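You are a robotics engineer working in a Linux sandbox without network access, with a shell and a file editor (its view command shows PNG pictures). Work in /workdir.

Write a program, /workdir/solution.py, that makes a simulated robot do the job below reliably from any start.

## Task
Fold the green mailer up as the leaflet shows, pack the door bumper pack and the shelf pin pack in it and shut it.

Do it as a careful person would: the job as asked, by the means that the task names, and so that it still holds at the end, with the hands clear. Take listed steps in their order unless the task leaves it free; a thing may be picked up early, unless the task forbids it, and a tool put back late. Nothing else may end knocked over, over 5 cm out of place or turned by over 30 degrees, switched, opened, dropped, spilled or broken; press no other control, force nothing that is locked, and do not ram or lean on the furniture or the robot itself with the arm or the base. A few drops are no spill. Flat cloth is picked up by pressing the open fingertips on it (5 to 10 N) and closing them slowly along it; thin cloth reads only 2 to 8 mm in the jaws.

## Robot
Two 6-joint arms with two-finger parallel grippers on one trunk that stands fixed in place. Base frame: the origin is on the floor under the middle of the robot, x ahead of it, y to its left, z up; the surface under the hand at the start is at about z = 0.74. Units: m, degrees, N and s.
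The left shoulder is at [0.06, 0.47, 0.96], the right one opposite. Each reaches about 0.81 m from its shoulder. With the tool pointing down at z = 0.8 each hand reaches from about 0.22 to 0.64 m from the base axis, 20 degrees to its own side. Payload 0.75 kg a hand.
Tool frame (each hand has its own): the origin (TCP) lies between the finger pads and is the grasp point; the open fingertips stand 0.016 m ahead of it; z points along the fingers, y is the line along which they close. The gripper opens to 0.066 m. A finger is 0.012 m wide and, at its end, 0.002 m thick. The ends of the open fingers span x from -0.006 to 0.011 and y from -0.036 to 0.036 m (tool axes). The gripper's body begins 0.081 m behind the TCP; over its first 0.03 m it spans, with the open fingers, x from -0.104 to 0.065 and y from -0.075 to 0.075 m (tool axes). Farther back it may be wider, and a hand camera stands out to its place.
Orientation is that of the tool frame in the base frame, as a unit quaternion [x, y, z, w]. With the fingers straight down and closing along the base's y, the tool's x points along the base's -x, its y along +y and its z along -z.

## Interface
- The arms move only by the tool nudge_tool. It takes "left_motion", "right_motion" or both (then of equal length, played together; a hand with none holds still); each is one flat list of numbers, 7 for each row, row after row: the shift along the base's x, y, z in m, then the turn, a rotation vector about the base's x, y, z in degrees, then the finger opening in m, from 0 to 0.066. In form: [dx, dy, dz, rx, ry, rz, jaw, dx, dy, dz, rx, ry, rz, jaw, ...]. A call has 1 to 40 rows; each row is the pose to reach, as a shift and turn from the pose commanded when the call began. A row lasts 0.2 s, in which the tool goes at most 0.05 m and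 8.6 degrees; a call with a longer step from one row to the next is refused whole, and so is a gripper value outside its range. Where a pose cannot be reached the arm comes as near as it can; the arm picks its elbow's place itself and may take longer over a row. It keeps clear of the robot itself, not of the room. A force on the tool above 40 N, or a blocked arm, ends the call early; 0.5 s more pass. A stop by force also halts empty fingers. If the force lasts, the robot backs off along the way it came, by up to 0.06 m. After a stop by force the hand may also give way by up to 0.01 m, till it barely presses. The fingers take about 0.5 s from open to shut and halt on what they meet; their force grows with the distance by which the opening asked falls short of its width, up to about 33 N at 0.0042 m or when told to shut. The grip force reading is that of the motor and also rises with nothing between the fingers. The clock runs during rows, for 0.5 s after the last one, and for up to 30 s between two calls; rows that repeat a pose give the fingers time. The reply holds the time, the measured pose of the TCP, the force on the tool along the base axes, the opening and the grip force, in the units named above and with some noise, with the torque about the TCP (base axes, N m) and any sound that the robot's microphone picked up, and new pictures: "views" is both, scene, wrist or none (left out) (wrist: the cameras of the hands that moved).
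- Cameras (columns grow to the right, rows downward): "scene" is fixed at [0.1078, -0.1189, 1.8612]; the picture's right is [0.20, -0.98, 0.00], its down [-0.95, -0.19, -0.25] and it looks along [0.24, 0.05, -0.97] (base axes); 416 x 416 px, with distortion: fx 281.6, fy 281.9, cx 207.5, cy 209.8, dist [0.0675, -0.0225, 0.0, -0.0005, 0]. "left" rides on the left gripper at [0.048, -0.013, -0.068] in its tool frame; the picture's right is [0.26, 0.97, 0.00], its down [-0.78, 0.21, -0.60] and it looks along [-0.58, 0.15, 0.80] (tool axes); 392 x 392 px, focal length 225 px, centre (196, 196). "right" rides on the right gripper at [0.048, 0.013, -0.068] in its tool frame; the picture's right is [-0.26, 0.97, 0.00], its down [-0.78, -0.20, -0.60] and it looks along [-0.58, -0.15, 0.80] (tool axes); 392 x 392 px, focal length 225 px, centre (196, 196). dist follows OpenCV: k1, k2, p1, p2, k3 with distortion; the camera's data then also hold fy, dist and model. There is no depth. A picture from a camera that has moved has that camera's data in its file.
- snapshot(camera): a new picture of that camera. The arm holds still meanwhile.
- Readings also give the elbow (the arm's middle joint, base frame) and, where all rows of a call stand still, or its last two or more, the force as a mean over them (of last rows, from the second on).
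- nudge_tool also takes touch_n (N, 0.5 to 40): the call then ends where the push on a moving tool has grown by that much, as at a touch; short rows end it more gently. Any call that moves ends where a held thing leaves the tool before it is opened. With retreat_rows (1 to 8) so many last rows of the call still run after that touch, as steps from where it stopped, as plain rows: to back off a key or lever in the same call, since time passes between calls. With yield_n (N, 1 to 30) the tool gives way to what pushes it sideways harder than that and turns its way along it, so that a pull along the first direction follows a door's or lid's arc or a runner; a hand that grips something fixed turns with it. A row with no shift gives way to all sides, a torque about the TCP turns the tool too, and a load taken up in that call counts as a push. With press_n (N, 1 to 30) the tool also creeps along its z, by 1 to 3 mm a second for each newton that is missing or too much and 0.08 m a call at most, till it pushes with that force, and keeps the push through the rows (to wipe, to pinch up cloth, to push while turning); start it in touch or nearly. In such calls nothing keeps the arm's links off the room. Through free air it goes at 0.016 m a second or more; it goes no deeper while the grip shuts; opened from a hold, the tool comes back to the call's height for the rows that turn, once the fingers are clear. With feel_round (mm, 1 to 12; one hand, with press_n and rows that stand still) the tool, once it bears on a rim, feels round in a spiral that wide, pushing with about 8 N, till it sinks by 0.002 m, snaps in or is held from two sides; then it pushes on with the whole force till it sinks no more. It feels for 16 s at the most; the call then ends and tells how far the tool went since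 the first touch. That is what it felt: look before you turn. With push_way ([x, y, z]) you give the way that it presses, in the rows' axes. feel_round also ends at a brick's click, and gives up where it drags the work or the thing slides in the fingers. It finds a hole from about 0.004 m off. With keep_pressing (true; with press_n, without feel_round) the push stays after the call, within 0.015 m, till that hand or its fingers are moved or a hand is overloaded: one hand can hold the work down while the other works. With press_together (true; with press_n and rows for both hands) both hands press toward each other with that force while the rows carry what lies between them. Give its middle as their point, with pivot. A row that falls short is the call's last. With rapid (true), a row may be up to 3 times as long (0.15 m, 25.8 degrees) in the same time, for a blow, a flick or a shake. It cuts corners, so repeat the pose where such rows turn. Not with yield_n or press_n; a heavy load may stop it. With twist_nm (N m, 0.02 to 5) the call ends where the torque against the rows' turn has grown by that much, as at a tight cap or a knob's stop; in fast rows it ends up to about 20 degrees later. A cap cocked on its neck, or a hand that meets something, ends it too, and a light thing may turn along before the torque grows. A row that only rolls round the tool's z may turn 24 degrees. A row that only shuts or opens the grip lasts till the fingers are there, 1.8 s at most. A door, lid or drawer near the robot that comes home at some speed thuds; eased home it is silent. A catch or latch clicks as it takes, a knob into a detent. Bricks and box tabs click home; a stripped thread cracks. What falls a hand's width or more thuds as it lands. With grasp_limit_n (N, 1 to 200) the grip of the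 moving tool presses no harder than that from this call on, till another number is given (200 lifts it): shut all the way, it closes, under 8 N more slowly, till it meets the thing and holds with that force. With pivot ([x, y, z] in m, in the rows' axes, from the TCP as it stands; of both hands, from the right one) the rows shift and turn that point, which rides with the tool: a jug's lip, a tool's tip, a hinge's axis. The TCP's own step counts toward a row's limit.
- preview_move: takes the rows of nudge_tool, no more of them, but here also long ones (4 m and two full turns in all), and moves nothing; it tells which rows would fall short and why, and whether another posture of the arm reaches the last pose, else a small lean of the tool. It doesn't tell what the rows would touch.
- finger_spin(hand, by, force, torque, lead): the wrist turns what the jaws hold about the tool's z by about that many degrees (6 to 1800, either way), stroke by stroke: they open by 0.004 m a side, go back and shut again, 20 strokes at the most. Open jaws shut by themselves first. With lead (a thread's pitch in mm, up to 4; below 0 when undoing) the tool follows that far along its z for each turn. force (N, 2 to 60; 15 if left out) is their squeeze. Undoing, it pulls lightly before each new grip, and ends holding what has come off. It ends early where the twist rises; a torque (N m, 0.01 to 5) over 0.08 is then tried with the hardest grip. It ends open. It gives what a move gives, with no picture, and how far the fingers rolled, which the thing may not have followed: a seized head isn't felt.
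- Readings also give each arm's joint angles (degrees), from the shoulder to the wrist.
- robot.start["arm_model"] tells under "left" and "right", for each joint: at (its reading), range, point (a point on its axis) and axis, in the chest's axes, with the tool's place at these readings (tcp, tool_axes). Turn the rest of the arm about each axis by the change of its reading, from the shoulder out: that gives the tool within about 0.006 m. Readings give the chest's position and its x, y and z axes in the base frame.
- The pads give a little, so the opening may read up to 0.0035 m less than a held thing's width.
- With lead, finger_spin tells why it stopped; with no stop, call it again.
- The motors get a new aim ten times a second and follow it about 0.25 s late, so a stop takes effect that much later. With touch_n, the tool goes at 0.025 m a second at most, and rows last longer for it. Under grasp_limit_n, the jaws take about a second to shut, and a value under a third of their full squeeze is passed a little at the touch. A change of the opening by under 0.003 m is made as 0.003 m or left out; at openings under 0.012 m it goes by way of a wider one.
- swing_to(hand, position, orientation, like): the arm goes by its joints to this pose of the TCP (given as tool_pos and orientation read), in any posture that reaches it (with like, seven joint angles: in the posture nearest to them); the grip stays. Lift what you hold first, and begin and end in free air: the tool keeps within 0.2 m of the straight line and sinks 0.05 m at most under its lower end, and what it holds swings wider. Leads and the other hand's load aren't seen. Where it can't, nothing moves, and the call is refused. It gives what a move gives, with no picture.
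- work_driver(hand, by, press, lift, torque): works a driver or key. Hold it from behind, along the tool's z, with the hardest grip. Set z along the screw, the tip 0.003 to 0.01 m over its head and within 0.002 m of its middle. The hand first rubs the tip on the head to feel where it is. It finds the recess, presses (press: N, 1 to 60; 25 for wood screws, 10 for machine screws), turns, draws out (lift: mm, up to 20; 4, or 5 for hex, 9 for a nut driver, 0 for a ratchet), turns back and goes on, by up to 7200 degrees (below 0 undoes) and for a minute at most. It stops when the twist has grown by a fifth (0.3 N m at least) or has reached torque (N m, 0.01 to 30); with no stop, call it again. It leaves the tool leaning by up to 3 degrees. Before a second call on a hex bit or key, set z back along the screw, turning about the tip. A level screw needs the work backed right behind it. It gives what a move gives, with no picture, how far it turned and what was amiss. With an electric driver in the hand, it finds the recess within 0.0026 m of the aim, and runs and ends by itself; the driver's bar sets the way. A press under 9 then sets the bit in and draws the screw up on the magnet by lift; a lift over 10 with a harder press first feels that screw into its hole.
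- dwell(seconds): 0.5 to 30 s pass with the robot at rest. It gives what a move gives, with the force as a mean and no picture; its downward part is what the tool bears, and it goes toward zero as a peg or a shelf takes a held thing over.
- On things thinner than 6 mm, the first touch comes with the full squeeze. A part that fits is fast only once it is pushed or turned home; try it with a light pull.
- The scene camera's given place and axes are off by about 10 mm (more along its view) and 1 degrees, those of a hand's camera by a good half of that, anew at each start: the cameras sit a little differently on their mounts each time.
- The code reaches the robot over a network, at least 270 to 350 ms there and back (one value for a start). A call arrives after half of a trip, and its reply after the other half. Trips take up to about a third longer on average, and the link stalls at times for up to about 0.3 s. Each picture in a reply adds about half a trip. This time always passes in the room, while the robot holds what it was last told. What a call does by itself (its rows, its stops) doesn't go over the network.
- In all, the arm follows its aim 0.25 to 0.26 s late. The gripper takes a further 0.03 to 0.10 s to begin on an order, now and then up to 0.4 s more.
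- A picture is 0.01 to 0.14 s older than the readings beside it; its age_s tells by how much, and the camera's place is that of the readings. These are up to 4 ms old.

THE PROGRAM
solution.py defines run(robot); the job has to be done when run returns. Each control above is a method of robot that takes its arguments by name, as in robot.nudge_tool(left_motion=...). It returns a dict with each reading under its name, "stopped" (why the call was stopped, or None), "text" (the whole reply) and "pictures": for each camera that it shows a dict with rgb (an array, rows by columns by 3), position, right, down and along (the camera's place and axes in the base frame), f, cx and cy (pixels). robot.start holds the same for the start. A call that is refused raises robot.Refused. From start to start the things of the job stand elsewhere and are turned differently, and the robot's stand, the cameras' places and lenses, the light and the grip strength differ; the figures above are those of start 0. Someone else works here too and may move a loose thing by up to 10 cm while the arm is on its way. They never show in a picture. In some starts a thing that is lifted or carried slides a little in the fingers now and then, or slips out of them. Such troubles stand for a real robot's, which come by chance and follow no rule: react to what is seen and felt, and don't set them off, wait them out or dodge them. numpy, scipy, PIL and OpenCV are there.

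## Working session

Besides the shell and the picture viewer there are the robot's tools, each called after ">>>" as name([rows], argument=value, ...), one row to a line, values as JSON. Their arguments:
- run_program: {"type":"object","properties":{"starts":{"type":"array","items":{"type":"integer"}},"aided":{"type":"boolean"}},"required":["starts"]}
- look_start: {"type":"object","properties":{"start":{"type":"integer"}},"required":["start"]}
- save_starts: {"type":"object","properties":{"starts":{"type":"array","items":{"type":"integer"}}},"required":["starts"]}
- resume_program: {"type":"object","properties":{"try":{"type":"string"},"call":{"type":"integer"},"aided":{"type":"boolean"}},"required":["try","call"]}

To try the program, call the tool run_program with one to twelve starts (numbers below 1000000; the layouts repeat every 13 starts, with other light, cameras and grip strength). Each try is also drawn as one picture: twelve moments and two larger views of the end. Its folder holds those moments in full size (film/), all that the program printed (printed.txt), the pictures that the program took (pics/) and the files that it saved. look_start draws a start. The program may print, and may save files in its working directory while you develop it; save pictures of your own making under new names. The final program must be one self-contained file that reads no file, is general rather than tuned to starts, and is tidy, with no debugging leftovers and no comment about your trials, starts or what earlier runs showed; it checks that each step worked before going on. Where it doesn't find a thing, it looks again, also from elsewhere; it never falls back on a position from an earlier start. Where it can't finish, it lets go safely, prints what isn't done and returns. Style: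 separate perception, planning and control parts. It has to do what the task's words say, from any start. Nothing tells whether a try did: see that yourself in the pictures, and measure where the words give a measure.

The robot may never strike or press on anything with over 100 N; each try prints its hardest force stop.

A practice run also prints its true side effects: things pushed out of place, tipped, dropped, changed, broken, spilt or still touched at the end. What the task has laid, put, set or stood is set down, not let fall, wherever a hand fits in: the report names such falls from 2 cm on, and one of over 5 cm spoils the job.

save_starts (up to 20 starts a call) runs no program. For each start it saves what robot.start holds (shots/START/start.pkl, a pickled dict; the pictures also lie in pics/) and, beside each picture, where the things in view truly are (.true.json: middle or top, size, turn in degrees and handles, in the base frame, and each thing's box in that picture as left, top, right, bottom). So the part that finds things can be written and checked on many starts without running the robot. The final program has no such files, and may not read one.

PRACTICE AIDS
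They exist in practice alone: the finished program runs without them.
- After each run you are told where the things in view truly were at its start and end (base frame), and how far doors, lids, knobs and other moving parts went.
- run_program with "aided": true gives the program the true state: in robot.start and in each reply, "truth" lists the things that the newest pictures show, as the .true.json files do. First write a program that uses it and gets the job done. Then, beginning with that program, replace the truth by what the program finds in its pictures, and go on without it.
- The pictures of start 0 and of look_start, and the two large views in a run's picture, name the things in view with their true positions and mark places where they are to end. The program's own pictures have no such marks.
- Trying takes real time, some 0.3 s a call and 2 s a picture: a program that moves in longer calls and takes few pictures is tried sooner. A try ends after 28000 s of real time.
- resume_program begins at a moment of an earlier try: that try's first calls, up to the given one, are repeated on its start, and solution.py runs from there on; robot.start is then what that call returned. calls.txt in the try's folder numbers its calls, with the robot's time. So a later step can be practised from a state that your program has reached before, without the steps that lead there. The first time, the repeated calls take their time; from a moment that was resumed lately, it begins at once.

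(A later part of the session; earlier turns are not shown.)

```bash
cd /workdir && cat src/e_plan.py src/f_ctl.py
```

```text
# ======================================================================= planning

class Goal:
    """A point on a hand's way. What is left out stays as it was; `push` is the force to exert."""

    def __init__(self, tip=None, axes=None, jaw=None, push=None):
        self.tip, self.axes, self.jaw, self.push = tip, axes, jaw, push

    def shifted(self, shift):
        return Goal(self.tip + shift, self.axes, self.jaw, self.push)


WALL_PLACE, LID_PLACE, BOX_PLACE = (412.0, 85.0, -78.0), (335.0, 35.0, -90.0), (362.0, 10.0, -90.0)
PACK_OF = {'left': 'shelf pin pack', 'right': 'door bumper pack'}
PARKING = {'left': (340.0, 450.0), 'right': (360.0, -375.0)}
DOWN, GRASP_HEIGHT, GRASP_LEAN = tool_axes(-Z, -X), 5.0, 10.0
SURVEY = {
    'left': [(66, 4, 122, -52, 51, -31), (57, 6, 117, 15, 40, 42), (42, 5, 126, 72, 27, 18), (11, 21, 144, 114, 77, 1),
             (19, 49, 65, 65, 75, 110), (26, 50, 64, 48, 108, -18), (29, 55, 43, 18, 108, -58)],
    'right': [(81, 19, 113, -80, 61, -35), (31, 47, 65, 70, 72, 93), (24, 30, 113, 104, 61, 58), (53, 0, 126, 75, 24, 37),
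              (54, 19, 116, 49, 27, 16), (35, 52, 64, 57, 90, 21), (38, 54, 35, 13, 107, -68)]}
FRONT_HOLD, LID_HOLD, CRANK_HOLD = (-21, 28, -0.73, 0.27, -14), (30, 187, 0.35, -0.4, -100), (-14, 7, 0.09, -0.37, 54)
FLAP_HOLD = (200, -15, 0.4, 0, -90)
EAR_CAMERA = {'front': -30, 'back': -50}
OVERFOLD = {'front': (150, 89, 162), 'back': (153, 84, 160), 'front ear': (147, 90, 165), 'back ear': (150, 90, 165),
            'tuck': (122, 71, 140), 'wing': (148, 87, 172)}
ASIDE = {'left': (-45, -4, -0.05, -0.02, 86), 'right': (42, -1, 0.14, -0.07, 86)}
LOCK_HOLD = {'left': (-28, 15, -0.28, -0.33, 50), 'right': (30, 12, 0.22, -0.36, 126)}
CATCH_LEAN, SCOOP_LEAN, SCOOP_FORCE, HOLD_FORCE, DRAG_FORCE = 10.0, 24.0, 11.0, 25.0, 10.0
STIFFNESS, KEPT, TABLE_FRICTION = 0.035, 0.56, 0.72
CRANK = [(0, 0, 45, 0), (20, 3, 35, 5), (45, 5, 10, 12), (65, 0, -5, 15), (80, -12, -5, 18), (95, -22, -5, 20),
         (108, -30, 0, 22), (118, -36, 0, 24)]
SIDE_RISE = [(0, 0, 4, 36), (8, 12, 20, 36), (30, 24, 20, 30), (55, 40, 20, 24), (78, 56, 20, 24)]


def between(stages, count):
    """Rows of numbers that run evenly through the stages, `count` rows to each."""
    stages = np.array(stages, float)
    return [a + share * (b - a) for a, b in zip(stages, stages[1:]) for share in np.arange(1, count + 1) / count]


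def leaning(toward, lean, camera_side):
    """Fingers down, with the wrist leaning that way."""
    return tool_axes(-Z * cosd(lean) - toward * sind(lean), camera_side)


def by_finger(point, axes, jaw, side, push=None):
    """The goal that puts the tip of the finger on that side at the point."""
    return Goal(point - jaw / 2 * axes[:, 1] * np.sign(axes[:, 1] @ side), axes, jaw, push)


def outward(hand):
    return -SIDE[hand] * Y


def viewing(hand, target, toward, distance, camera_side=-X):
    """The open hand's camera looks at the target from that direction, past the fingertips."""
    ray = unit([-0.31, -0.08 * SIDE[hand], 0.95])
    axes = tool_axes(-toward, camera_side) @ tool_axes(ray, X).T
    return Goal(target + distance * unit(toward) - axes @ [48, 13 * SIDE[hand], -84], axes, OPEN, 0 * Z)


def overview(mailer, hand, distance):
    """One camera looks from over the mailer and one from its front, each from its own side."""
    x, y, _ = np.clip(mailer.at(45 * SIDE[hand]), (280, -130, 0), (440, 220, 0))
    toward = Z + 0.42 * outward(hand) - (0.48 if hand == 'left' else 0.08) * X
    return viewing(hand, np.array([x, y, TABLE + 30]), toward, distance)


def drag_route(mailer, place):
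    """Places of the flat blank on its way: sideways first, so that the lid stays away from the table's back, and a
    little too far, as the fingers slip."""
    start = np.array([mailer.x, mailer.y, place[2] + wrap(mailer.yaw - place[2])])
    end = place + np.clip((place - start) * (0.15, 0.15, 0.5), (-12, -12, -10), (12, 12, 10))
    stages = [start, (min(start[0], end[0]), *end[1:]), end] if mailer.off(place)[0] > 50 and end[0] > start[0] + 20 else [start, end]
    return [mailer] + [mailer.placed(*stage) for stage in between(stages, 6)]


def drag_way(route, hand):
    """Shut fingers ride on the flat outer side wall, where they stay best within reach. They trail the wrist, lest
    friction dig them in."""
    choices = [[mailer.at(122 * SIDE[hand], back, CARD) for mailer in route] for back in (0, 15, -15, 30, -30, 45, -45)]
    spots = min(choices, key=lambda way: max(45, *(abs(spot[0] - 365) for spot in way)))
    axes = tool_axes(-Z - 0.35 * outward(hand) - 0.3 * X * max(unit(spots[-1] - spots[-2])[0], 0), -X)
    return [Goal(spots[0], axes, 0)] + [Goal(end, push=DRAG_FORCE * (TABLE_FRICTION * unit(end - start) - Z))
                                        for start, end in zip(spots, spots[1:])]


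def wall_pinch(mailer, hand, jaw=None):
    """Fingers astride the standing front wall."""
    return Goal(mailer.frame('front').at(42, 22 * SIDE[hand]), leaning(SIDE[hand] * mailer.right, 8, SIDE[hand] * mailer.right), jaw)


def pack_grasps(pack, hand):
    """Both ways to take a pack by its long sides, the easier one first."""
    long_side = about(Z, pack.yaw) @ X
    long_side = long_side * np.sign(long_side @ (0.6 * outward(hand) - X) + 1e-9)
    return [Goal(pack.foot + GRASP_HEIGHT * Z, leaning(-way * long_side, GRASP_LEAN, way * long_side), OPEN) for way in (1, -1)]


def holding(mailer, right, back, lean_right, lean_back, camera):
    """Shut fingers on the base; the camera is turned by that angle from the right toward the back."""
    return Goal(mailer.at(right, back, CARD), tool_axes(-mailer.way(lean_right, lean_back, 1),
                                                        mailer.way(cosd(camera), sind(camera))), 0)


def overfold(name, bent, angle):
    """How far to bend a crease so that it springs back to where it should stand; farther where it has been bent to
    `bent` before and stands at `angle` only."""
    first, rest, most = OVERFOLD[name.split(' ', 1)[-1]]
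    if bent is None or angle < 0.35 * bent:
        return bent or first
    return min(bent + max(rest - angle, 0) / KEPT, most)


def crease_moment(name, angle):
    """What it takes, in N mm, to bend a fresh crease so far."""
    return STIFFNESS * PANELS[name].width * np.sign(angle) * min(abs(angle), 0.43 * abs(angle) + 7)


class Scoop:
    """Raises the edge of a flap that lies on the table, so that the open hand's outer finger gets under it."""

    def __init__(self, mailer, name, along, camera_side):
        self.name, self.along, self.camera_side = name, along, camera_side
        self.length, flat = PANELS[name].outline[:, 0].max(), mailer.folded(dict.fromkeys(CREASES, 0))
        self.flap, self.edge = flat.frame(name), mailer.frame(name).at(self.length, along)
        self.gap = self.edge[2] - TABLE - CARD / 2

    def at(self, frame, beyond=0.0, off=-1.0, push=None, lean=SCOOP_LEAN, jaw=OPEN):
        """The fingertip so far beyond the edge of the flap, as it stands in that frame."""
        return by_finger(frame.at(self.length + beyond, self.along, off),
                         leaning(self.flap.out, lean, self.camera_side), jaw, self.flap.out, push)

    def start(self):
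        return self.at(self.flap, 4, lean=CATCH_LEAN)

    def engage(self):
        """Slides over the table up to the edge, and presses against it."""
        return [self.at(self.flap, -1, push=-SCOOP_FORCE * self.flap.out - 3 * Z, lean=CATCH_LEAN)] + [Goal()] * 6

    def lift(self):
        """Friction carries the edge up, quickly lest it creep off, till the crease takes a set; the finger lets go."""
        way = [self.at(self.flap.bent(angle), -1, push=-SCOOP_FORCE * self.flap.out + Z * angle / 25, lean=CATCH_LEAN + angle / 4)
               for angle in (0, 3, 10, 20, 31, 42, 45, 45, 45)]
        return way + [self.at(self.flap.bent(40), 8, push=0 * Z), self.start().shifted(20 * Z)]

    def under(self, lean):
        """Down to the table, and in under the raised edge."""
        return [self.at(self.flap, beyond, off, push, lean) for beyond, off, push in (
            (6, 8, 0 * Z), (4, 0, -Z), (-3, 0, -Z - 2 * self.flap.out))]

    def bending(self, frame, angle, depth, lean=SCOOP_LEAN, jaw=OPEN):
        """So deep under the flap, with the force that bends its crease so far."""
        return self.at(frame, -depth, -2, crease_moment(self.name, angle) / (self.length - depth) * frame.normal, lean, jaw)

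    def overfolding(self, first, top):
        """The finger carries the flap round, while the other one draws in out of the holding hand's way."""
        return [self.bending(self.flap.bent(angle), angle, min(angle / 2.5, 16), jaw=np.interp(angle, [70, 110], [OPEN, 32]))
                for angle in np.r_[first:top:7, top]]


def wing_pinch(mailer, hand, back, lid, wing, tilt, depth=13.0, off=0.0, jaw=None, push=None):
    """Fingers on a lid wing, pointing at its crease, with the mailer folded so."""
    frame = mailer.folded({'back': back, 'lid': lid, hand + ' wing': wing}).frame(hand + ' wing')
    return Goal(frame.at(depth, 198, off), tool_axes(frame.way(-cosd(tilt), -sind(tilt)), -frame.along), jaw, push)


def crank(mailer, hand, back, lid, wing, tilt):
    """The pinch on the wing, with the force that bends both creases and one that holds the base down."""
    force = (crease_moment('back', back) - crease_moment('lid', lid)) / PANELS['back'].outline[:, 0].max()
    push = mailer.frame('back', back).way(-np.interp(back, [30, 65, 85, 118, 135, 155], [0, 5, 14, 16, 10, 5.5]), 0, force)
    return wing_pinch(mailer, hand, back, lid, wing, tilt, push=push + 0.1 * SIDE[hand] * min(push[2], 0) * mailer.right)


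def crank_stages(back, top):
    """Back wall, lid, wing and tilt of the hand, from the back wall's angle on up to `top`."""
    stages = np.array(CRANK + [(top, -36 - 0.8 * (top - 118), 0, 24)])
    return [[np.interp(angle, stages[:, 0], column) for column in stages.T] for angle in np.r_[back:top:4.0, top]]


def wing_entry(mailer, hand, stage):
    """With one finger under the wing, the hand shuts on it."""
    return [wing_pinch(mailer, hand, *stage, off=max(jaw / 2 - 3, 0), jaw=jaw, push=0 * Z)
            for jaw in (66, 66, 58, 48, 36, 24, 12, 0, 0, 0)]


def under_wing(mailer, hand, stage):
    """One finger goes under the wing of a lid that is off the table."""
    wing, axes = mailer.frame(hand + ' wing'), wing_pinch(mailer, hand, *stage).axes
    return [by_finger(wing.at(out, 198, off), axes, OPEN, -wing.normal) for out, off in ((72, -7), (40, -5))]


def ear_push(mailer, hand, wall, angle, share):
    """Shut fingers behind an ear at that angle, with that share of the force that bends it so far."""
    name, end, side = '%s %s ear' % (hand, wall), 1 if wall == 'back' else -1, SIDE[hand]
    ear = mailer.frame(name, angle)
    up = mailer.way(side * np.interp(angle, [45, 150], [1.2, 0.8]), -end * np.interp(angle, [110, 155], [0, 0.22]), 1)
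    return Goal(ear.at(47, 80 * end, -5), tool_axes(-up, mailer.way(side * cosd(EAR_CAMERA[wall]), sind(EAR_CAMERA[wall]))), 0,
                share * crease_moment(name, max(angle, 20)) / 47 * ear.normal)


def ear_way(mailer, hand, wall, top):
    """Comes from outside, gets behind an ear and pushes it round to that angle."""
    first = min(mailer['%s %s ear' % (hand, wall)], 60) - 24
    way = [ear_push(mailer, hand, wall, angle, np.clip((angle - first - 24) / 30, 0, 1)) for angle in np.r_[first:top:9, top]]
    return [way[0].shifted(mailer.way(SIDE[hand] * 45 * (first < 0)))] + way


def ear_press(mailer, hand, wall, share, force):
    """Shut fingers on an ear's top edge, that share of the way to where the ear stands square and its wall upright."""
    name = '%s %s ear' % (hand, wall)
    square = {wall: 93, name: min(mailer[name], 90 - 0.5 * max(mailer[name] - 95, 0))}
    ear = mailer.folded({crease: mailer[crease] + share * (angle - mailer[crease]) for crease, angle in square.items()}).frame(name)
    return Goal(ear.at(28, 123 if wall == 'back' else -123), leaning(outward(hand), 8, -outward(hand)), 0, -force * Z)


def side_folded(mailer, hand, outer, over):
    return mailer.folded(side_angles(hand, outer, over))


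def straddle(mailer, hand, outer, over, radius, lean, jaw=None):
    """One fingertip on the inner side wall's outer face; the other, unless `jaw` is given, on the outer wall's."""
    folded = side_folded(mailer, hand, outer, over)
    point, wall = folded.frame(hand + ' inner').at(radius, 0, -CARD / 2), folded.frame(hand + ' outer')
    out = SIDE[hand] * mailer.right
    axes = about(mailer.right, 7) @ leaning(out, lean, -mailer.back)
    if jaw is None:
        jaw = (CARD / 2 + (point - wall.origin) @ wall.normal) / abs(axes[:, 1] @ wall.normal)
    return by_finger(point, axes, jaw, -out, -np.interp(outer + over, [140, 180, 225, 240], [0, 3, 3, 0]) * Z)


def side_way(mailer, hand):
    """Raises a side wall from where it stands and turns its inner wall over into the box."""
    outer, over = mailer[hand + ' outer'] - 6, mailer.over(hand) - 6
    if mailer.locked(hand):
        return [straddle(mailer, hand, 90, 175, 40, 0, 34)]
    if over > 55:
        rise, stages = [(outer, over, 48, 28, OPEN)], [(outer, over, 48, 28), (86, max(over, 105), 45, 22)]
    else:
        stages = [(86, 92, 47, 28), (86, 105, 45, 22)]
        rise = [(outer, over, 48, 28, 56)]
        rise += between(rise + [(76, 60, 48, 28, 56), (*stages[0], 62)], 7)
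    return [straddle(mailer, hand, *row) for row in rise + between(stages + [(87, 148, 48, 2)], 10)]


def side_squeeze(mailer, hand, start, height):
    """From `start`, the fingers shut on the side wall, keeping that height."""
    shut = straddle(mailer, hand, 90, 180, 40, 0, 8)
    end = np.r_[shut.tip[:2], height]
    return [Goal(start.tip + share * (end - start.tip), shut.axes, start.jaw + share * (8 - start.jaw), 0 * Z)
            for share in np.linspace(0.2, 1, 5)] + [Goal(end, jaw=0)] * 5


def tuck_pinch(mailer, hand, angle, depth=22.0, jaw=None):
    """Fingers on the tuck flap from the side, so deep, with the flap at that angle."""
    tuck = mailer.frame('tuck', angle)
    return Goal(tuck.at(32, SIDE[hand] * (87 - depth)), tool_axes(-SIDE[hand] * tuck.along, tuck.out), jaw)


def wing_push(mailer, hand, angle, radius=45.0, play=0.0):
    """From the side: one fingertip on the outer face of a wing at that angle, the other behind the lid."""
    flat, wing = mailer.frame(hand + ' wing', 0), mailer.frame(hand + ' wing', angle)
    point = wing.at(radius, 200, -CARD / 2)
    jaw = (point - flat.origin) @ flat.normal + CARD / 2 + np.interp(angle, [80, 115], [12, 0]) + play
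    push = -flat.out * crease_moment(hand + ' wing', angle) / radius * max(sind(angle), 0) * (play == 0)
    return by_finger(point, tool_axes(flat.way(-1, 0, -np.interp(angle, [20, 120], [0.4, 0])), -flat.along), np.clip(jaw, 12, OPEN), flat.normal, push)


def corner_grip(mailer, hand, lid, tuck, play=0.0, out=0.0):
    """Fingers astride the crease between lid and tuck flap, always on the same two spots, so that they bend it by
    shutting. `play` takes the front finger off the flap, `out` takes both back from the crease."""
    folded, along = mailer.folded({'lid': lid, 'tuck': tuck}), SIDE[hand] * 60
    point = folded.frame('lid').at(85, along, -CARD / 2)
    across = folded.frame('tuck').at(32, along, -CARD / 2) - point
    up, tilt = np.cross(unit(across), mailer.right), np.interp(lid, [-40, 10, 40, 56], [72, 52, 32, 22])
    axes = tool_axes(-up * cosd(tilt) - SIDE[hand] * mailer.right * sind(tilt), SIDE[hand] * mailer.right)
    return by_finger(point + (6 * sind(tilt) + out) * up, axes, min(np.linalg.norm(across) + play, OPEN), -across)


def lid_press(mailer, hand, lid):
    """One finger on the lid and the other in the air before it."""
    point = mailer.frame('lid', lid).at(85, SIDE[hand] * 60, -CARD / 2)
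    up = mailer.way(0, -sind(10), cosd(10))
    axes = tool_axes(-up * cosd(22) - SIDE[hand] * mailer.right * sind(22), SIDE[hand] * mailer.right)
    return by_finger(point + 2 * up, axes, OPEN, mailer.back)


def wall_press(mailer):
    """Open fingers on the top edge of the front wall, leaning out of the lid's way."""
    return Goal(mailer.frame('front').at(64, 0, -0.5), leaning(-mailer.back, 17, mailer.back), 60)


def pack_place(mailer, hand):
    """The grasp on the hand's pack where that is to lie in the box."""
    return Goal(mailer.at(35 * SIDE[hand], 4, CARD + GRASP_HEIGHT), leaning(-mailer.back, GRASP_LEAN, mailer.back))


def in_box(mailer, pack):
    """Whether the pack lies on the base, out of the way of the wings and the tuck flap."""
    corners = pack.corners() - mailer.at()
    return np.abs(corners @ mailer.right).max() < 86 and -54 < (corners @ mailer.back).min() and (corners @ mailer.back).max() < 68


# ======================================================================= control

class Servo:
    """Aims one soft arm: learns its joints' friction, its sag and the offset of its command."""

    GIVE = np.radians([0.58, 0.225, 0.19, 0.68, 0.42, 3.0]) / 1000

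    def __init__(self, hand, reply):
        self.hand, self.calibration = hand, Calibration(hand)
        self.model = np.r_[np.radians([0.17, 0.72, 0.43, 0.25, 0.2, 0.2]), np.ones(6), np.zeros(6)]
        self.doubt = np.diag(np.r_[np.radians([0.05, 0.15, 0.1, 0.08, 0.05, 0.05]), np.full(6, 0.2),
                                   np.zeros(6)] ** 2)
        self.jaw = OPEN
        self.read(reply)
        self.restart(self.q - weight_sag(hand, self.q))

    def read(self, reply):
        self.q = read_joints(reply, self.hand)
        self.force = np.array(reply[self.hand + '_wrist_force'])
        self.opening = 1000 * reply[self.hand + '_opening']

    def restart(self, commanded):
        """Starts afresh from the readings, with the commanded joint angles known only roughly."""
        self.aim, self.way, self.push = self.q, np.zeros(6), np.zeros(3)
        self.command = forward(self.hand, commanded)
        self.model[12:] = self.doubt[12:] = self.doubt[:, 12:] = 0
        self.doubt[12:, 12:] = np.diag(np.r_[8, 8, 10, np.radians([1.5] * 3)] ** 2)

    def now(self):
        return self.calibration.tip(self.q)

    def aimed(self):
        return self.calibration.tip(self.aim)

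    def miss(self):
        return self.now()[0] - self.aimed()[0]

    def _drift(self, q, way):
        """Linear map from the model to how far the joints come to rest off their command."""
        tcp, axes = forward(self.hand, q)
        slope = jacobian(self.hand, q, tcp)
        slope[3:] = axes.T @ slope[3:]
        return np.c_[-np.diag(way), np.diag(weight_sag(self.hand, q)), np.linalg.inv(slope)]

    def row(self, q, way, push):
        """The command that brings the joints to q, moving that way and pushing so."""
        tcp, axes = forward(self.hand, q)
        load = self.GIVE * (push @ jacobian(self.hand, q, tcp + TCP_TO_TIP * axes[:, 2])[:3])
        tcp, axes = forward(self.hand, q + load - self._drift(q, way)[:, :12] @ self.model[:12])
        return tcp - self.model[12:15], axes @ turn(-self.model[15:])

    def rows(self, path):
        """Commands for a path of (joints, jaw, push). Each joint's friction is made up for, but not while the hand
        pushes on the spot: there the joints would creep on."""
        way, mark, last, rows = self.way, self.aim, self.aim, []
        for q, jaw, push in path:
            moves = np.abs(q - mark) > np.radians(0.04)
            way, mark = np.where(moves, np.sign(q - mark), way), np.where(moves, q, mark)
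            if push.any() and np.abs(q - last).max() < 1e-5:
                way = np.zeros(6)
            rows.append((self.row(q, way, push), q, way, jaw, push))
            last = q
        return rows

    def learn(self, before):
        """Kalman update after a move through free air."""
        travel = np.abs(self.q - before)
        self.doubt[12:, 12:] += np.diag(np.r_[[1.0] * 3, np.radians([0.3] * 3)] ** 2) * min(travel.sum(), 1)
        slope = self._drift(self.q, self.way)
        noise = np.radians([0.11, 0.12, 0.15, 0.3, 0.15, 0.3]) + self.model[:6] * (travel < np.radians(0.08))
        gain = self.doubt @ slope.T @ np.linalg.inv(slope @ self.doubt @ slope.T + np.diag(noise ** 2))
        self.model = self.model + gain @ (self.q - self.aim)
        self.doubt = self.doubt - gain @ slope @ self.doubt
        self.aim = self.q


class Hands:
    """Moves both hands along ways of goals."""

    def __init__(self, robot):
        self.robot, self.reply, self.clicks = robot, robot.start, 0
        self.servo = {hand: Servo(hand, robot.start) for hand in HANDS}

    def __getitem__(self, hand):
        return self.servo[hand]

    def path(self, hand, goals, step, by_joints):
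        """Cuts a way into rows of (joints, jaw, push)."""
        servo = self.servo[hand]
        (tip, axes), q, jaw, push, path = servo.aimed(), servo.aim, servo.jaw, servo.push, []
        for goal in goals:
            end = tip if goal.tip is None else goal.tip
            end_axes = axes if goal.axes is None else goal.axes
            end_push = push if goal.push is None else np.asarray(goal.push, float)
            jaw = jaw if goal.jaw is None else goal.jaw
            end_q, spin = servo.calibration.joints_for(end, end_axes), turn_between(axes, end_axes)
            if end_q is None:
                raise Trouble('the %s hand cannot reach %s' % (hand, np.round(end)))
            swing = np.abs(end_q - q) @ [1, 1, 1, 0.5, 1, 0.5] if by_joints else np.linalg.norm(spin)
            count = max(1, int(np.ceil(max(np.linalg.norm(end - tip) / step, np.degrees(swing) / 5,
                                           np.linalg.norm(end_push - push) / 4) - 1e-6)))
            for share in np.arange(1, count + 1) / count:
                between = q + share * (end_q - q) if by_joints else servo.calibration.joints_for(
                    tip + share * (end - tip), turn(share * spin) @ axes)
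                if between is None:
                    raise Trouble('the %s hand cannot get to %s' % (hand, np.round(end)))
                path.append((between, jaw, push + share * (end_push - push)))
            tip, axes, q, push = end, end_axes, end_q, end_push
        return path

    def move(self, ways, step=5.0, free=False, by_joints=False, **options):
        """Plays the ways (hand: goals). Moves through free air end gently and are learnt from."""
        paths = {hand: self.path(hand, goals, step, by_joints) for hand, goals in ways.items()}
        before = {hand: self.servo[hand].q for hand in paths}
        for hand, path in paths.items():
            if free:
                start, (end, jaw, push) = path[-2][0] if len(path) > 1 else self.servo[hand].aim, path[-1]
                path[-1:] = [(end + share * (start - end), jaw, push) for share in (0.45, 0.15, 0)]
        self._follow(paths, options)
        for hand in paths if free else ():
            self.servo[hand].learn(before[hand])
        return self.reply

    def reachable(self, hand, goals):
        return all(self.servo[hand].calibration.joints_for(goal.tip, goal.axes) is not None for goal in goals)

    def travel(self, goals):
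        """By the joints, through free air, to one goal for each hand."""
        self.move({hand: [goal] for hand, goal in goals.items()}, 30, free=True, by_joints=True)

    def withdraw(self, hands, way=60 * Z, **options):
        """Stops pushing and backs off."""
        self.move({hand: [Goal(push=0 * Z), Goal(self.servo[hand].aimed()[0] + way)] for hand in hands}, 20,
                  free=True, **options)

    def approach(self, goals, above=100.0, gap=6.0):
        """Comes down to just over the goals."""
        self.travel({hand: goal.shifted(above * Z) for hand, goal in goals.items()})
        for height, step in ((gap + 18, 25), (gap, 7)):
            self.move({hand: [goal.shifted(height * Z)] for hand, goal in goals.items()}, step, free=True)

    def press(self, goals, force, above=100.0):
        """Comes down on the goals and bears on them with that force."""
        self.approach(goals, above)
        self.move({hand: [goal, Goal(push=-force * Z)] for hand, goal in goals.items()}, 4)
        if max(abs(self.servo[hand].miss()[2]) for hand in goals) > 12:
            raise Trouble('a finger does not bear where it should')

    def back_off(self, hand, opening):
        """After a mishap: stops pushing, opens so far, and leaves backward and upward as far as it reaches."""
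        servo = self.servo[hand]
        tip, axes = servo.now()
        back = tip - axes[:, 2] * np.clip(TABLE + 200 - tip[2], 0, 70)
        for goal in (Goal(tip, axes, servo.jaw, 0 * Z), Goal(jaw=opening), Goal(back),
                     *(Goal(np.r_[back[:2], height]) for height in TABLE + np.array([110, 150, 190]) if height > back[2])):
            with suppress(Trouble):
                self.move({hand: [goal, Goal()]}, 15, free=goal.jaw is None)

    def insist(self, hand, times=2):
        """Where the card resists more or less than was reckoned, moves the aim on by what the hand falls short."""
        servo = self.servo[hand]
        goal = servo.aimed()[0]
        for _ in range(times):
            self.move({hand: [Goal(servo.aimed()[0] + 0.8 * (goal - servo.now()[0]))] + [Goal()] * 5})

    def dwell(self, seconds):
        self.reply = self.robot.dwell(seconds=seconds)
        for servo in self.servo.values():
            servo.read(self.reply)

    def view(self, hand):
        return View(self.robot.snapshot(camera=hand)['pictures'][hand], hand, self.servo[hand].q)

    def calibrations(self):
        return {hand: servo.calibration for hand, servo in self.servo.items()}

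    def _follow(self, paths, options, tries=3):
        """Plays the paths. A stop for which no moving hand's force is to blame slackens both hands: they take up
        their loads again and go on."""
        holds = {hand: (servo.aim, servo.jaw, servo.push) for hand, servo in self.servo.items()
                 if hand not in paths and servo.push.any()}
        rows = {hand: self.servo[hand].rows(path) for hand, path in paths.items()}
        length = max(map(len, rows.values()))
        for first in range(0, length, 40):
            last = min(first + 40, length)
            why = self._play({hand: [part[min(i, len(part) - 1)] for i in range(first, last)]
                              for hand, part in rows.items()}, options if last == length else {})
            if why:
                break
        else:
            return
        stop = re.search(r'row (\d+) \((\w+) hand\)', why)
        if not (tries and stop and ('left the tool' in why or stop[2] in holds)):
            raise Trouble('a move was cut short: %s' % why)
        if holds:
            self._follow({hand: [(q, jaw, share * push) for share in (0.2, 0.4, 0.6, 0.8, 0.9)]
                          for hand, (q, jaw, push) in holds.items()}, {}, 0)
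        done = max(first + int(stop[1]) - 2, 0)
        self._follow({hand: path[min(done, len(path) - 1):] for hand, path in paths.items()}, options, tries - 1)

    def _play(self, rows, options):
        """One call of the robot. Gives the reason if it ended early."""
        motions = {}
        for hand, part in rows.items():
            tcp, axes = self.servo[hand].command
            motions[hand + '_motion'] = [float(value) for (end, end_axes), _, _, jaw, _ in part for value in np.r_[
                (end - tcp) / 1000, np.degrees(turn_between(axes, end_axes)), jaw / 1000]]
        try:
            self.reply = self.robot.nudge_tool(**motions, **options)
        except self.robot.Refused as refusal:
            raise Trouble('a move was refused: %s' % refusal)
        for hand, part in rows.items():
            servo = self.servo[hand]
            servo.command, servo.aim, servo.way, servo.jaw, servo.push = part[-1]
        self.clicks += self.reply.get('heard', '').count('click')
        why = self.reply['stopped'] or 'out of reach' * ('out of reach' in self.reply['text'])
        for hand, servo in self.servo.items():
            servo.read(self.reply)
            if self.reply['stopped']:
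                servo.restart(servo.q)
            elif why and hand in rows:
                servo.restart(servo.q - weight_sag(hand, servo.q))
        return why
```

```bash
cd /workdir && cat src/g_job.py src/h_run.py
```

```text
# ======================================================================= the job

class Job:
    """Goes through the leaflet's steps; each is done, looked at, and done again where it has not worked."""

    def __init__(self, robot):
        self.hands, self.mailer, self.packs = Hands(robot), None, dict.fromkeys(HANDS)
        self.unhidden, self.bent, self.clicks, self.laden = dict.fromkeys(HANDS, 1), {}, dict.fromkeys(HANDS, 0), None

    def steps(self):
        return [('find the mailer', self.survey), ('clear the packs away', self.park_packs),
                ('bring the blank within reach', self.place_blank), ('fold the front wall', self.front_wall),
                ('fold the back wall', self.back_wall), ('fold the ears in', self.ears),
                ('fold the outer side walls', self.outer_walls), ('lock the right side wall', lambda: self.side('right')),
                ('lock the left side wall', lambda: self.side('left')), ('fold the tuck flap', self.tuck),
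                ('fold the wings', self.wings), ('put the packs in', self.pack), ('shut the lid', self.shut)]

    def achieve(self, done, act, *parts, tries=4):
        """Acts and looks, at those parts above all, until it is done."""
        for _ in range(tries):
            if done():
                return
            try:
                act()
            except Trouble as trouble:
                print('Backing off, as', trouble)
                self.let_go()
            self.look(*parts)
        if not done():
            raise Trouble('it did not work in %d tries' % tries)

    def let_go(self):
        """Frees both hands; a pack is set down first."""
        hands = self.hands
        for hand in sorted(HANDS, key=lambda hand: hands[hand].push[2] < -15):
            opening = hands[hand].opening
            hands.back_off(hand, hands[hand].jaw if hand == self.laden or opening < 1 else min(opening + 22, OPEN))
        if self.laden:
            self.set_aside(self.laden)

    # ------------------------------------------------------------------- looking

    def view(self, hand):
        view = self.hands.view(hand)
        view.clear *= self.unhidden[hand]
        return view

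    def views_from(self, goals):
        self.hands.travel(goals)
        return [self.view(hand) for hand in goals]

    def survey(self):
        """Looks at the flat blank from many sides, which also tells how arms and cameras truly stand."""
        hands = self.hands
        for height in (990, 1030, 960):
            views = self.views_from({hand: Goal(np.array([340, 40, height]) + 240 * outward(hand), DOWN, OPEN) for hand in HANDS})
            for poses in zip(*(SURVEY[hand] for hand in HANDS)):
                views += self.views_from({hand: Goal(*hands[hand].calibration.tip(np.radians(q))) for hand, q in zip(HANDS, poses)})
            self.unhidden = {hand: beside_fingers([view for view in views if view.hand == hand]) for hand in HANDS}
            for view in views:
                view.clear *= self.unhidden[view.hand]
            rough = find_blank(views, hands.calibrations())
            if rough is None:
                continue
            calibrations, self.mailer, self.scatter = calibrate(views[2:], rough)
            if (self.scatter > 8).sum() <= 2:
                for hand in HANDS:
                    hands[hand].calibration = calibrations[hand]
                    self.packs[hand] = find_pack(PACK_OF[hand], views, calibrations)
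                return self.look()
        raise Trouble('the flat blank is not to be made out')

    def look(self, *parts):
        """Both hands go up and see how the mailer lies; those parts may stand in any way."""
        calibrations = self.hands.calibrations()
        for distance in (360, 380, 420, 360):
            views = self.views_from({hand: overview(self.mailer, hand, distance) for hand in HANDS})
            choices = [shapes(part) for part in parts]
            seen = track(views, calibrations, self.mailer, choices)
            if seen[1] > 0.25:
                seen = min(seen, track(views, calibrations, search(views, calibrations, self.mailer), choices), key=lambda fit: fit[1])
            if seen[1] < 0.4:
                shift, self.mailer = self.mailer.off(seen[0].place)[0], seen[0]
                if shift < 50:
                    return views
            elif distance > 360:
                parts = ('front', 'back', 'left side', 'right side', 'lid', *parts)
        raise Trouble('the mailer is not to be made out')

    def glance(self, hand, flap):
        """A look at a flap on the table, with that hand's camera from where it is."""
        mailer, misfit = track([self.view(hand)], self.hands.calibrations(), self.mailer,
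                               [[{flap: angle} for angle in (0, 10, 20, 30)]], 3)
        if misfit > 0.4 or self.mailer.off(mailer.place)[0] > 15:
            raise Trouble('the mailer is not where it was')
        self.mailer = mailer

    def seek_pack(self, hand):
        """Looks closely at the hand's pack; where it is not at its last place, searches the table."""
        last = [(self.packs[hand].foot, (210,)), (self.packs[hand].foot, (330, 210))] if self.packs[hand] else []
        spots = [np.array([x, 0, TABLE]) + y * outward(hand) for y in (330, 470, 170, 20) for x in (350, 500)]
        for spot, distances in last + [(spot, (330, 210)) for spot in spots]:
            for distance in distances:
                toward = Z + 0.25 * unit((SHOULDER[hand] - spot) * (1, 1, 0))
                goal = viewing(hand, spot, toward, max(distance, 330 * (self.mailer.off([*spot[:2], 0])[0] < 200)))
                floor = TABLE + CARD * (self.mailer.off([*spot[:2], 0])[0] < 90)
                pack = find_pack(PACK_OF[hand], self.views_from({hand: goal}), self.hands.calibrations(), floor)
                if pack is None:
                    break
                aimed, spot = spot, pack.foot
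            if pack and np.linalg.norm(spot - aimed) < 45:
                self.packs[hand] = pack
                return pack
        raise Trouble('the %s is not to be seen' % PACK_OF[hand])

    # ------------------------------------------------------------------- the packs

    def pick_up(self, hand):
        """Takes the hand's pack by its long sides and lifts it a little."""
        hands, pack = self.hands, self.seek_pack(hand)
        grasp = next((goal for goal in pack_grasps(pack, hand) if hands.reachable(hand, [goal, goal.shifted(70 * Z)])), None)
        if grasp is None:
            raise Trouble('the %s is out of reach' % pack.name)
        hands.approach({hand: grasp}, 70, 18)
        hands.move({hand: [grasp]}, 6, free=True)
        hands.move({hand: [Goal(jaw=0)] + [Goal()] * 5}, grasp_limit_n=12)
        self.laden = hand
        self.check_hold(hand)
        hands.move({hand: [Goal(grasp.tip + 16 * Z)]}, 8)

    def check_hold(self, hand):
        if abs(self.hands[hand].opening + 1 - Pack.SIZES[PACK_OF[hand]][1]) > 5:
            self.laden = None
            raise Trouble('the %s is not between the fingers' % PACK_OF[hand])

    def put_down(self, hand, goal, play):
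        """Lowers the pack to the goal, opens by `play` and goes up."""
        hands = self.hands
        hands.move({hand: [goal.shifted(8 * Z)]}, 15, free=True)
        self.check_hold(hand)
        hands.move({hand: [goal, Goal(), Goal(jaw=min(hands[hand].opening + play, OPEN)), Goal(), Goal()]}, 3)
        self.laden = None
        hands.withdraw([hand], 115 * Z, grasp_limit_n=200)

    def set_aside(self, hand):
        """Takes the pack to its place at the side of the table."""
        hands, place = self.hands, np.r_[PARKING[hand], TABLE]
        tip, axes = hands[hand].aimed()
        camera = min((-X, X), key=lambda way: np.linalg.norm(turn_between(axes, tool_axes(-Z, way))) + 0.8 * way[0])
        goal = Goal(place + GRASP_HEIGHT * Z, leaning(-camera, GRASP_LEAN, camera))
        hands.travel({hand: goal.shifted((tip[2] - goal.tip[2]) * Z)})
        self.put_down(hand, goal, 20)
        self.packs[hand] = Pack(PACK_OF[hand], *PARKING[hand], 0)

    def park_packs(self):
        """Makes room for the blank's side flaps and for the hands."""
        for hand in HANDS:
            def clear():
                pack = self.packs[hand] or self.seek_pack(hand)
                return ((pack.corners()[:, :2] - PARKING[hand]) @ outward(hand)[:2]).min() > -65

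            def park():
                self.pick_up(hand)
                self.set_aside(hand)
            self.achieve(clear, park, tries=6)

    def pack(self):
        hands = self.hands
        for hand in HANDS:
            def packed():
                pack = find_pack(PACK_OF[hand], [self.view(side) for side in HANDS], hands.calibrations(), TABLE + CARD)
                if pack and self.mailer.off([*pack.foot[:2], 0])[0] < 100:
                    self.packs[hand] = pack
                return pack is not None and in_box(self.mailer, pack)

            def put_in():
                self.bring_to(BOX_PLACE, 25)
                self.pick_up(hand)
                place, tip = pack_place(self.mailer, hand), hands[hand].aimed()[0]
                if self.mailer.off([*tip[:2], 0])[0] > 100:
                    hands.travel({hand: Goal(self.mailer.at(200 * SIDE[hand], 0, 28), place.axes)})
                    self.check_hold(hand)
                    hands.move({hand: [Goal(self.mailer.at(170 * SIDE[hand], 0, 96)), place.shifted(88 * Z)]}, 20, free=True)
                self.put_down(hand, place, 9)
            self.achieve(packed, put_in, tries=6)

    # ------------------------------------------------------------------- moving the mailer

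    def bring_to(self, place, slack):
        """Sees to it that the mailer lies within `slack` of that place."""
        move = self.drag if self.mailer['front'] < 60 else self.carry
        self.achieve(lambda: max(np.multiply(self.mailer.off(place), (1, 3))) < slack, lambda: move(place), tries=6)

    def drag(self, place):
        """Slides the flat blank under two fingertips."""
        hands, route = self.hands, drag_route(self.mailer, place)
        ways = {hand: drag_way(route, hand) for hand in HANDS}
        hands.press({hand: way[0] for hand, way in ways.items()}, DRAG_FORCE)
        self.mailer = self.mailer.placed(*place)
        hands.move(ways, 12)
        hands.move({hand: [way[-1].shifted(-0.7 * hands[hand].miss() * (1, 1, 0))] for hand, way in ways.items()})
        hands.withdraw(HANDS, 100 * Z)

    def carry(self, place):
        """Takes the mailer by its front wall, which is lifted a little."""
        hands, mailer = self.hands, self.mailer
        hand = 'left' if mailer.y + place[1] > -20 else 'right'
        hands.approach({hand: wall_pinch(mailer, hand, 30)}, 80, 0)
        hands.move({hand: [Goal(jaw=0)] + [Goal()] * 3})
        self.check_pinch(hand)
        offset = (hands[hand].now()[0] - wall_pinch(mailer, hand).tip) * (0, 0, 1)
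        self.mailer = mailer.placed(*place)
        hands.move({hand: [wall_pinch(mailer, hand).shifted(offset + 5 * Z), wall_pinch(self.mailer, hand).shifted(offset + 5 * Z)]}, 12, free=True)
        hands.move({hand: [wall_pinch(self.mailer, hand).shifted(offset + Z), Goal(), Goal(jaw=24), Goal(), Goal()]})
        hands.withdraw([hand], 90 * Z)

    def place_blank(self):
        self.bring_to(WALL_PLACE, 14)

    # ------------------------------------------------------------------- folding

    def hold(self, hand, pose, above=100.0):
        self.hands.press({hand: holding(self.mailer, *pose)}, HOLD_FORCE, above)

    def check_pinch(self, hand):
        if not 0.8 < self.hands[hand].opening < 6:
            raise Trouble('the card is not between the fingers')

    def top(self, name):
        return overfold(name, self.bent.get(name), self.mailer[name])

    def scoop(self, hand, holder, *flap):
        """With the other hand holding the card in line, raises a flap's edge off the table."""
        hands = self.hands
        self.hold(OTHER[hand], holder)
        hands.approach({hand: Scoop(self.mailer, *flap).start()}, 90, 20)
        for _ in range(6):
            self.glance(hand, flap[0])
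            scoop = Scoop(self.mailer, *flap)
            if scoop.gap > 7:
                return scoop
            hands.move({hand: [scoop.start().shifted(5 * Z)]}, 7, free=True)
            hands.move({hand: [scoop.start(), Goal(push=-3 * Z), Goal()]}, 2)
            hands.move({hand: scoop.engage(), OTHER[hand]: [Goal(push=6 * scoop.flap.out - HOLD_FORCE * Z)]}, 1.5)
            hands.move({hand: scoop.lift()}, 14)
            hands.move({OTHER[hand]: [Goal(push=-HOLD_FORCE * Z)]})
        raise Trouble('the %s does not come off the table' % flap[0])

    def front_wall(self):
        self.achieve(lambda: self.mailer['front'] > 80, self.raise_front, 'front', 'left front ear', 'right front ear')

    def raise_front(self):
        hands, top, angle = self.hands, self.top('front'), self.mailer['front']
        self.bring_to(WALL_PLACE, 16)
        flap = ('front', 30, self.mailer.right)
        if angle < 35:
            scoop = self.scoop('right', FRONT_HOLD, *flap)
            way = scoop.under(SCOOP_LEAN) + scoop.overfolding(10, top)
        else:
            self.hold('left', FRONT_HOLD)
            scoop = Scoop(self.mailer, *flap)
            way = scoop.overfolding(angle - 15, top)
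            hands.approach({'right': Goal(way[0].tip, way[0].axes, way[0].jaw)}, 90)
        hands.move({'right': way}, 7)
        hands.insist('right')
        hands.dwell(5)
        self.bent['front'] = top
        self.note('held', 'right')
        back = scoop.overfolding(70, top)
        hands.move({'right': [Goal(back[-4].tip), Goal(back[0].tip, push=0 * Z), Goal(back[0].tip + 12 * scoop.flap.out)]}, 10)
        hands.withdraw(HANDS, 80 * Z)
        self.mailer = self.mailer.folded({'front': 88, 'left front ear': -26, 'right front ear': -26})

    def back_wall(self):
        self.achieve(lambda: self.mailer['back'] > 73 and self.mailer['lid'] < -20, self.raise_back,
                     'back', 'left back ear', 'right back ear')

    def take_wing(self, top):
        """Gets the left wing between the fingers and the other hand on the base. Gives the stages of the way up."""
        hands = self.hands
        if self.mailer['back'] < 7:
            scoop = self.scoop('left', LID_HOLD, 'left wing', 198, -self.mailer.back)
            stages = crank_stages(0, top)
            hands.move({'left': scoop.under(40) + [scoop.bending(scoop.flap.bent(8), 20, 14, 45)] + wing_entry(self.mailer, 'left', stages[0])}, 6)
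            hands.withdraw(['right'], 30 * Z)
            self.hold('right', CRANK_HOLD, 75)
        else:
            self.hold('right', CRANK_HOLD)
            stages = crank_stages(self.mailer['back'], top)
            stages[0][1] = self.mailer['lid']
            way = under_wing(self.mailer, 'left', stages[0])
            hands.approach({'left': way[0]}, 90, 0)
            hands.move({'left': way + wing_entry(self.mailer, 'left', stages[0])}, 6)
        self.check_pinch('left')
        return stages

    def raise_back(self):
        """The lid, held by its wing, cranks the back wall up and over while it stays leaning back itself."""
        hands, top = self.hands, self.top('back')
        self.bring_to(LID_PLACE, 10)
        stages, mailer = self.take_wing(top), self.mailer
        hands.move({'left': [crank(mailer, 'left', *stage) for stage in stages[1:] if stage[0] <= 120]}, 8)
        self.check_pinch('left')
        hands.withdraw(['right'], mailer.way(30, -20, 110))
        self.hold('right', FLAP_HOLD)
        hands.move({'left': [crank(mailer, 'left', *stage) for stage in stages if stage[0] > 120]}, 8)
        hands.dwell(3)
        hands.insist('left', 1)
        hands.dwell(4)
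        self.check_pinch('left')
        self.bent['back'] = top
        self.note('held', 'left', HANDS)
        rest = (88, -38, 0, 20)
        hands.move({'left': [wing_pinch(mailer, 'left', *stage, push=share * hands['left'].push) for *stage, share in
                             between([(*stages[-1], 1), (125, -51, 0, 24, 0.6), (*rest, 0)], 7)]}, 10)
        hands.move({'left': [Goal(jaw=40), Goal(), Goal(), wing_pinch(mailer, 'left', *rest, depth=85)]}, 15)
        hands.withdraw(HANDS, 80 * Z)
        self.mailer = mailer.folded({'back': 86, 'lid': -37, 'left wing': 5, 'left back ear': -25, 'right back ear': -25})

    def ears(self):
        for hand in HANDS:
            names = ['%s %s ear' % (hand, wall) for wall in ('back', 'front')]
            left_open = lambda: [name for name in names if self.mailer[name] < 85.5 and self.top(name) > self.bent.get(name, 0) + 2
                                 or self.mailer[name] < 78]
            self.achieve(lambda: not left_open(), lambda: self.push_ears(hand, left_open()), *names)

    def push_ears(self, hand, names):
        hands = self.hands
        self.bring_to(BOX_PLACE, 12)
        self.hold(OTHER[hand], ASIDE[OTHER[hand]])
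        for name in names:
            wall, top = name.split()[1], self.top(name)
            way = ear_way(self.mailer, hand, wall, top)
            hands.approach({hand: way[0]}, 90)
            hands.move({hand: way}, 9)
            hands.dwell(6)
            self.bent[name] = top
            hands.move({hand: [ear_push(self.mailer, hand, wall, *row) for row in between([(top, 1), (88, 0), (60, 0)], 4)]}, 15)
            hands.withdraw([hand], self.mailer.way(SIDE[hand] * 20, 0, 70))
            self.mailer = self.mailer.folded({name: 90})
        hands.withdraw([OTHER[hand]], 90 * Z)

    def outer_walls(self):
        for hand in HANDS:
            self.achieve(lambda: self.mailer[hand + ' outer'] > 30, lambda: self.raise_side(hand), hand + ' side')

    def raise_side(self, hand):
        hands = self.hands
        self.bring_to(BOX_PLACE, 15)
        scoop = self.scoop(hand, LOCK_HOLD[OTHER[hand]], hand + ' inner', 8, -self.mailer.back)
        way = [scoop.bending(side_folded(self.mailer, hand, outer, over).frame(hand + ' inner'), over / 2, depth, lean)
               for outer, over, depth, lean in between(SIDE_RISE, 5)]
        hands.move({hand: scoop.under(36) + way}, 9)
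        hands.dwell(3)
        hands.move({hand: [Goal(way[-4].tip), Goal(way[11].tip, push=0 * Z), Goal(way[10].tip + 25 * scoop.flap.out)]}, 15)
        hands.withdraw(HANDS, 100 * Z)
        self.mailer = side_folded(self.mailer, hand, 46, 16)

    def side(self, hand):
        """The inner wall's tabs click into the base; without a click, a wall that stays down after all tries must do."""
        try:
            self.achieve(lambda: self.mailer.locked(hand) and self.clicks[hand] >= 2, lambda: self.lock_side(hand), hand + ' side')
        except Trouble:
            if not self.mailer.locked(hand):
                raise
            print('The %s inner wall is down, but only %d of its 2 tabs clicked.' % (hand, self.clicks[hand]))

    def press_ear(self, hand, wall):
        """Bears on an ear's top edge, so that its wall stands upright."""
        self.hands.approach({hand: ear_press(self.mailer, hand, wall, 0, 0)}, 80, 5)
        self.hands.move({hand: [ear_press(self.mailer, hand, wall, *row) for row in between([(0, 0), (0, 3), (1, 6)], 6)]}, 4)

    def straighten(self, hand):
        """Front and back wall sag outward, and their ears then stand too high for the side wall to go over them."""
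        ears = [(side, wall) for wall in ('front', 'back') for side in HANDS
                if self.mailer['%s %s ear' % (side, wall)] > 96 and self.mailer.over(side) < 55
                or side != hand and self.mailer[wall] < (88 if wall == 'front' else 82)]
        for side, wall in ears:
            name = '%s %s ear' % (side, wall)
            self.press_ear(side, wall)
            self.hands.dwell(6)
            self.hands.withdraw([side], 110 * Z)
            self.mailer = self.mailer.folded({wall: 90, name: min(self.mailer[name], 91)})
        if ears:
            self.look()

    def lock_side(self, hand):
        hands, holder = self.hands, OTHER[hand]
        first = not self.mailer.locked(holder)
        self.bring_to(BOX_PLACE, 15)
        if first:
            self.straighten(hand)
        mailer, way = self.mailer, side_way(self.mailer, hand)
        self.hold(holder, LOCK_HOLD[holder])
        hands.approach({hand: Goal(way[0].tip, way[0].axes, way[0].jaw)}, 70, 8)
        hands.move({hand: way}, 8)
        self.note('over', hand, HANDS)
        if first:
            hands.withdraw([holder], 90 * Z)
            self.mailer = mailer.folded({'back': max(mailer['back'] - 2, 80)})
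            self.press_ear(holder, 'back')
        clicks, squeeze = hands.clicks, side_squeeze(mailer, hand, way[-1], hands[hand].now()[0][2] + 1)
        hands.move({hand: squeeze}, 8)
        self.note('shut', hand, HANDS)
        for force in (22, 27):
            if self.clicks[hand] + hands.clicks - clicks < 2:
                hands.move({hand: [Goal(push=-force * Z), Goal(squeeze[-1].tip - 4 * Z)] + [Goal()] * 6}, grasp_limit_n=9)
                self.note('pulled', hand, HANDS)
        self.clicks[hand] += hands.clicks - clicks
        hands.move({hand: [Goal(push=0 * Z), Goal(jaw=26), Goal(), Goal()]}, grasp_limit_n=200)
        hands.withdraw(HANDS, 90 * Z)
        self.mailer = mailer.folded({hand + ' outer': 90, hand + ' top': 81, hand + ' inner': 99, 'front': 90.5, 'back': 89})

    def tuck(self):
        self.achieve(lambda: self.mailer['tuck'] > 60, self.bend_tuck, 'lid')

    def bend_tuck(self):
        hands = self.hands
        self.bring_to(BOX_PLACE, 15)
        self.hold('right', LOCK_HOLD['right'])
        mailer, start, top = self.mailer, self.mailer['tuck'], self.top('tuck')
        hands.approach({'left': tuck_pinch(mailer, 'left', start, -20, 44)}, 70, 0)
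        hands.move({'left': [tuck_pinch(mailer, 'left', start), Goal(jaw=0)] + [Goal()] * 4}, 10)
        self.check_pinch('left')
        hands.move({'left': [tuck_pinch(mailer, 'left', angle) for angle in np.r_[start:top:4.8, top]]})
        hands.dwell(6)
        self.bent['tuck'], rest = top, 0.59 * top
        hands.move({'left': [tuck_pinch(mailer, 'left', rest + 25), tuck_pinch(mailer, 'left', rest), Goal(jaw=24), Goal(), Goal(),
                             tuck_pinch(mailer, 'left', rest, -75)]}, 15)
        hands.withdraw(HANDS, 90 * Z)
        self.mailer = mailer.folded({'tuck': rest})

    def wings(self):
        for hand in HANDS:
            name = hand + ' wing'
            self.achieve(lambda: self.mailer[name] > (82 if self.bent.get(name, 0) < 170 else 72), lambda: self.bend_wing(hand), name)

    def bend_wing(self, hand):
        hands, name = self.hands, hand + ' wing'
        self.bring_to(BOX_PLACE, 15)
        self.hold(OTHER[hand], LOCK_HOLD[OTHER[hand]])
        mailer, top = self.mailer, self.top(name)
        way = [wing_push(mailer, hand, angle) for angle in np.r_[min(mailer[name], 60) - 18:min(top, 166):8, min(top, 166)]]
        hands.approach({hand: way[0].shifted(35 * SIDE[hand] * mailer.right)}, 80, 0)
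        hands.move({hand: way}, 8)
        if top > 168:
            hands.move({hand: [Goal(way[-1].tip - 4 * mailer.frame('lid').normal, jaw=0, push=0 * Z)] + [Goal()] * 7}, 8, grasp_limit_n=18)
        hands.dwell(6)
        self.bent[name] = top
        self.note('held', hand)
        hands.move({hand: [wing_push(mailer, hand, angle, play=4) for angle in np.arange(min(top, 160) - 10, 65, -15)]}, 10, grasp_limit_n=200)
        hands.withdraw([hand], 75 * SIDE[hand] * mailer.right)
        hands.withdraw(HANDS, 90 * Z)
        self.mailer = mailer.folded({name: 85})

    def shut(self):
        def is_shut():
            if self.mailer['lid'] > 80:
                self.hands.dwell(10)
                self.look('lid')
            return self.mailer['lid'] > 83
        self.achieve(is_shut, self.close_lid, 'lid')

    def close_lid(self):
        """The hand tips the lid forward, pinches the tuck flap in behind the front wall and presses the lid home."""
        hands = self.hands
        self.bring_to(BOX_PLACE, 15)
        mailer = self.mailer
        lid, tuck = mailer['lid'], mailer['tuck']
        grip = lambda *stages: [corner_grip(mailer, 'left', *row) for row in between(stages, 8)]
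        if lid < 5:
            hands.press({'right': wall_press(mailer)}, 10)
        first = corner_grip(mailer, 'left', lid - 3, tuck, 12, 20)
        hands.approach({'left': first.shifted(-70 * mailer.right * (lid < 5))}, 50, 0)
        hands.move({'left': [first] + grip((lid - 3, tuck, 12), (max(lid + 4, 10), tuck, 3)) + [Goal(push=-3 * Z)]}, 8)
        if lid < 5:
            hands.withdraw(['right'], mailer.way(110, -10, 70))
        hands.travel({'right': viewing('right', mailer.at(40, 0, 80), mailer.way(1, -0.1, 0.9), 230)})
        lid = max(lid + 4, 10)
        stages = [(lid, tuck, 0), (max(lid, 35), 100, 0), (max(lid, 54), 118, 0), (max(lid, 70), 118, 0)]
        for pair in zip(stages, stages[1:]):
            hands.move({'left': grip(*pair)}, 8)
            self.note('lid', 'left', ['right'])
        hands.move({'left': grip(stages[-1], (72, 112, 25)) + [lid_press(mailer, 'left', angle) for angle in range(74, 91, 2)]}, 8)
        self.note('lid', 'left', ['right'])
        hands.move({'left': [Goal(push=-12 * Z)]}, 8)
        hands.dwell(6)
        hands.withdraw(['left'], 90 * Z)
        self.mailer = mailer.folded({'lid': 90, 'tuck': 90})


def run(robot):
    job = Job(robot)
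    steps = job.steps()
    for number, (_, step) in enumerate(steps):
        try:
            step()
        except Trouble as trouble:
            with suppress(Trouble):
                job.let_go()
            print('Stopped, as %s. Not done: %s.' % (trouble, '; '.join(name for name, _ in steps[number:])))
            return
    print('The mailer is folded, packed and shut.')
```

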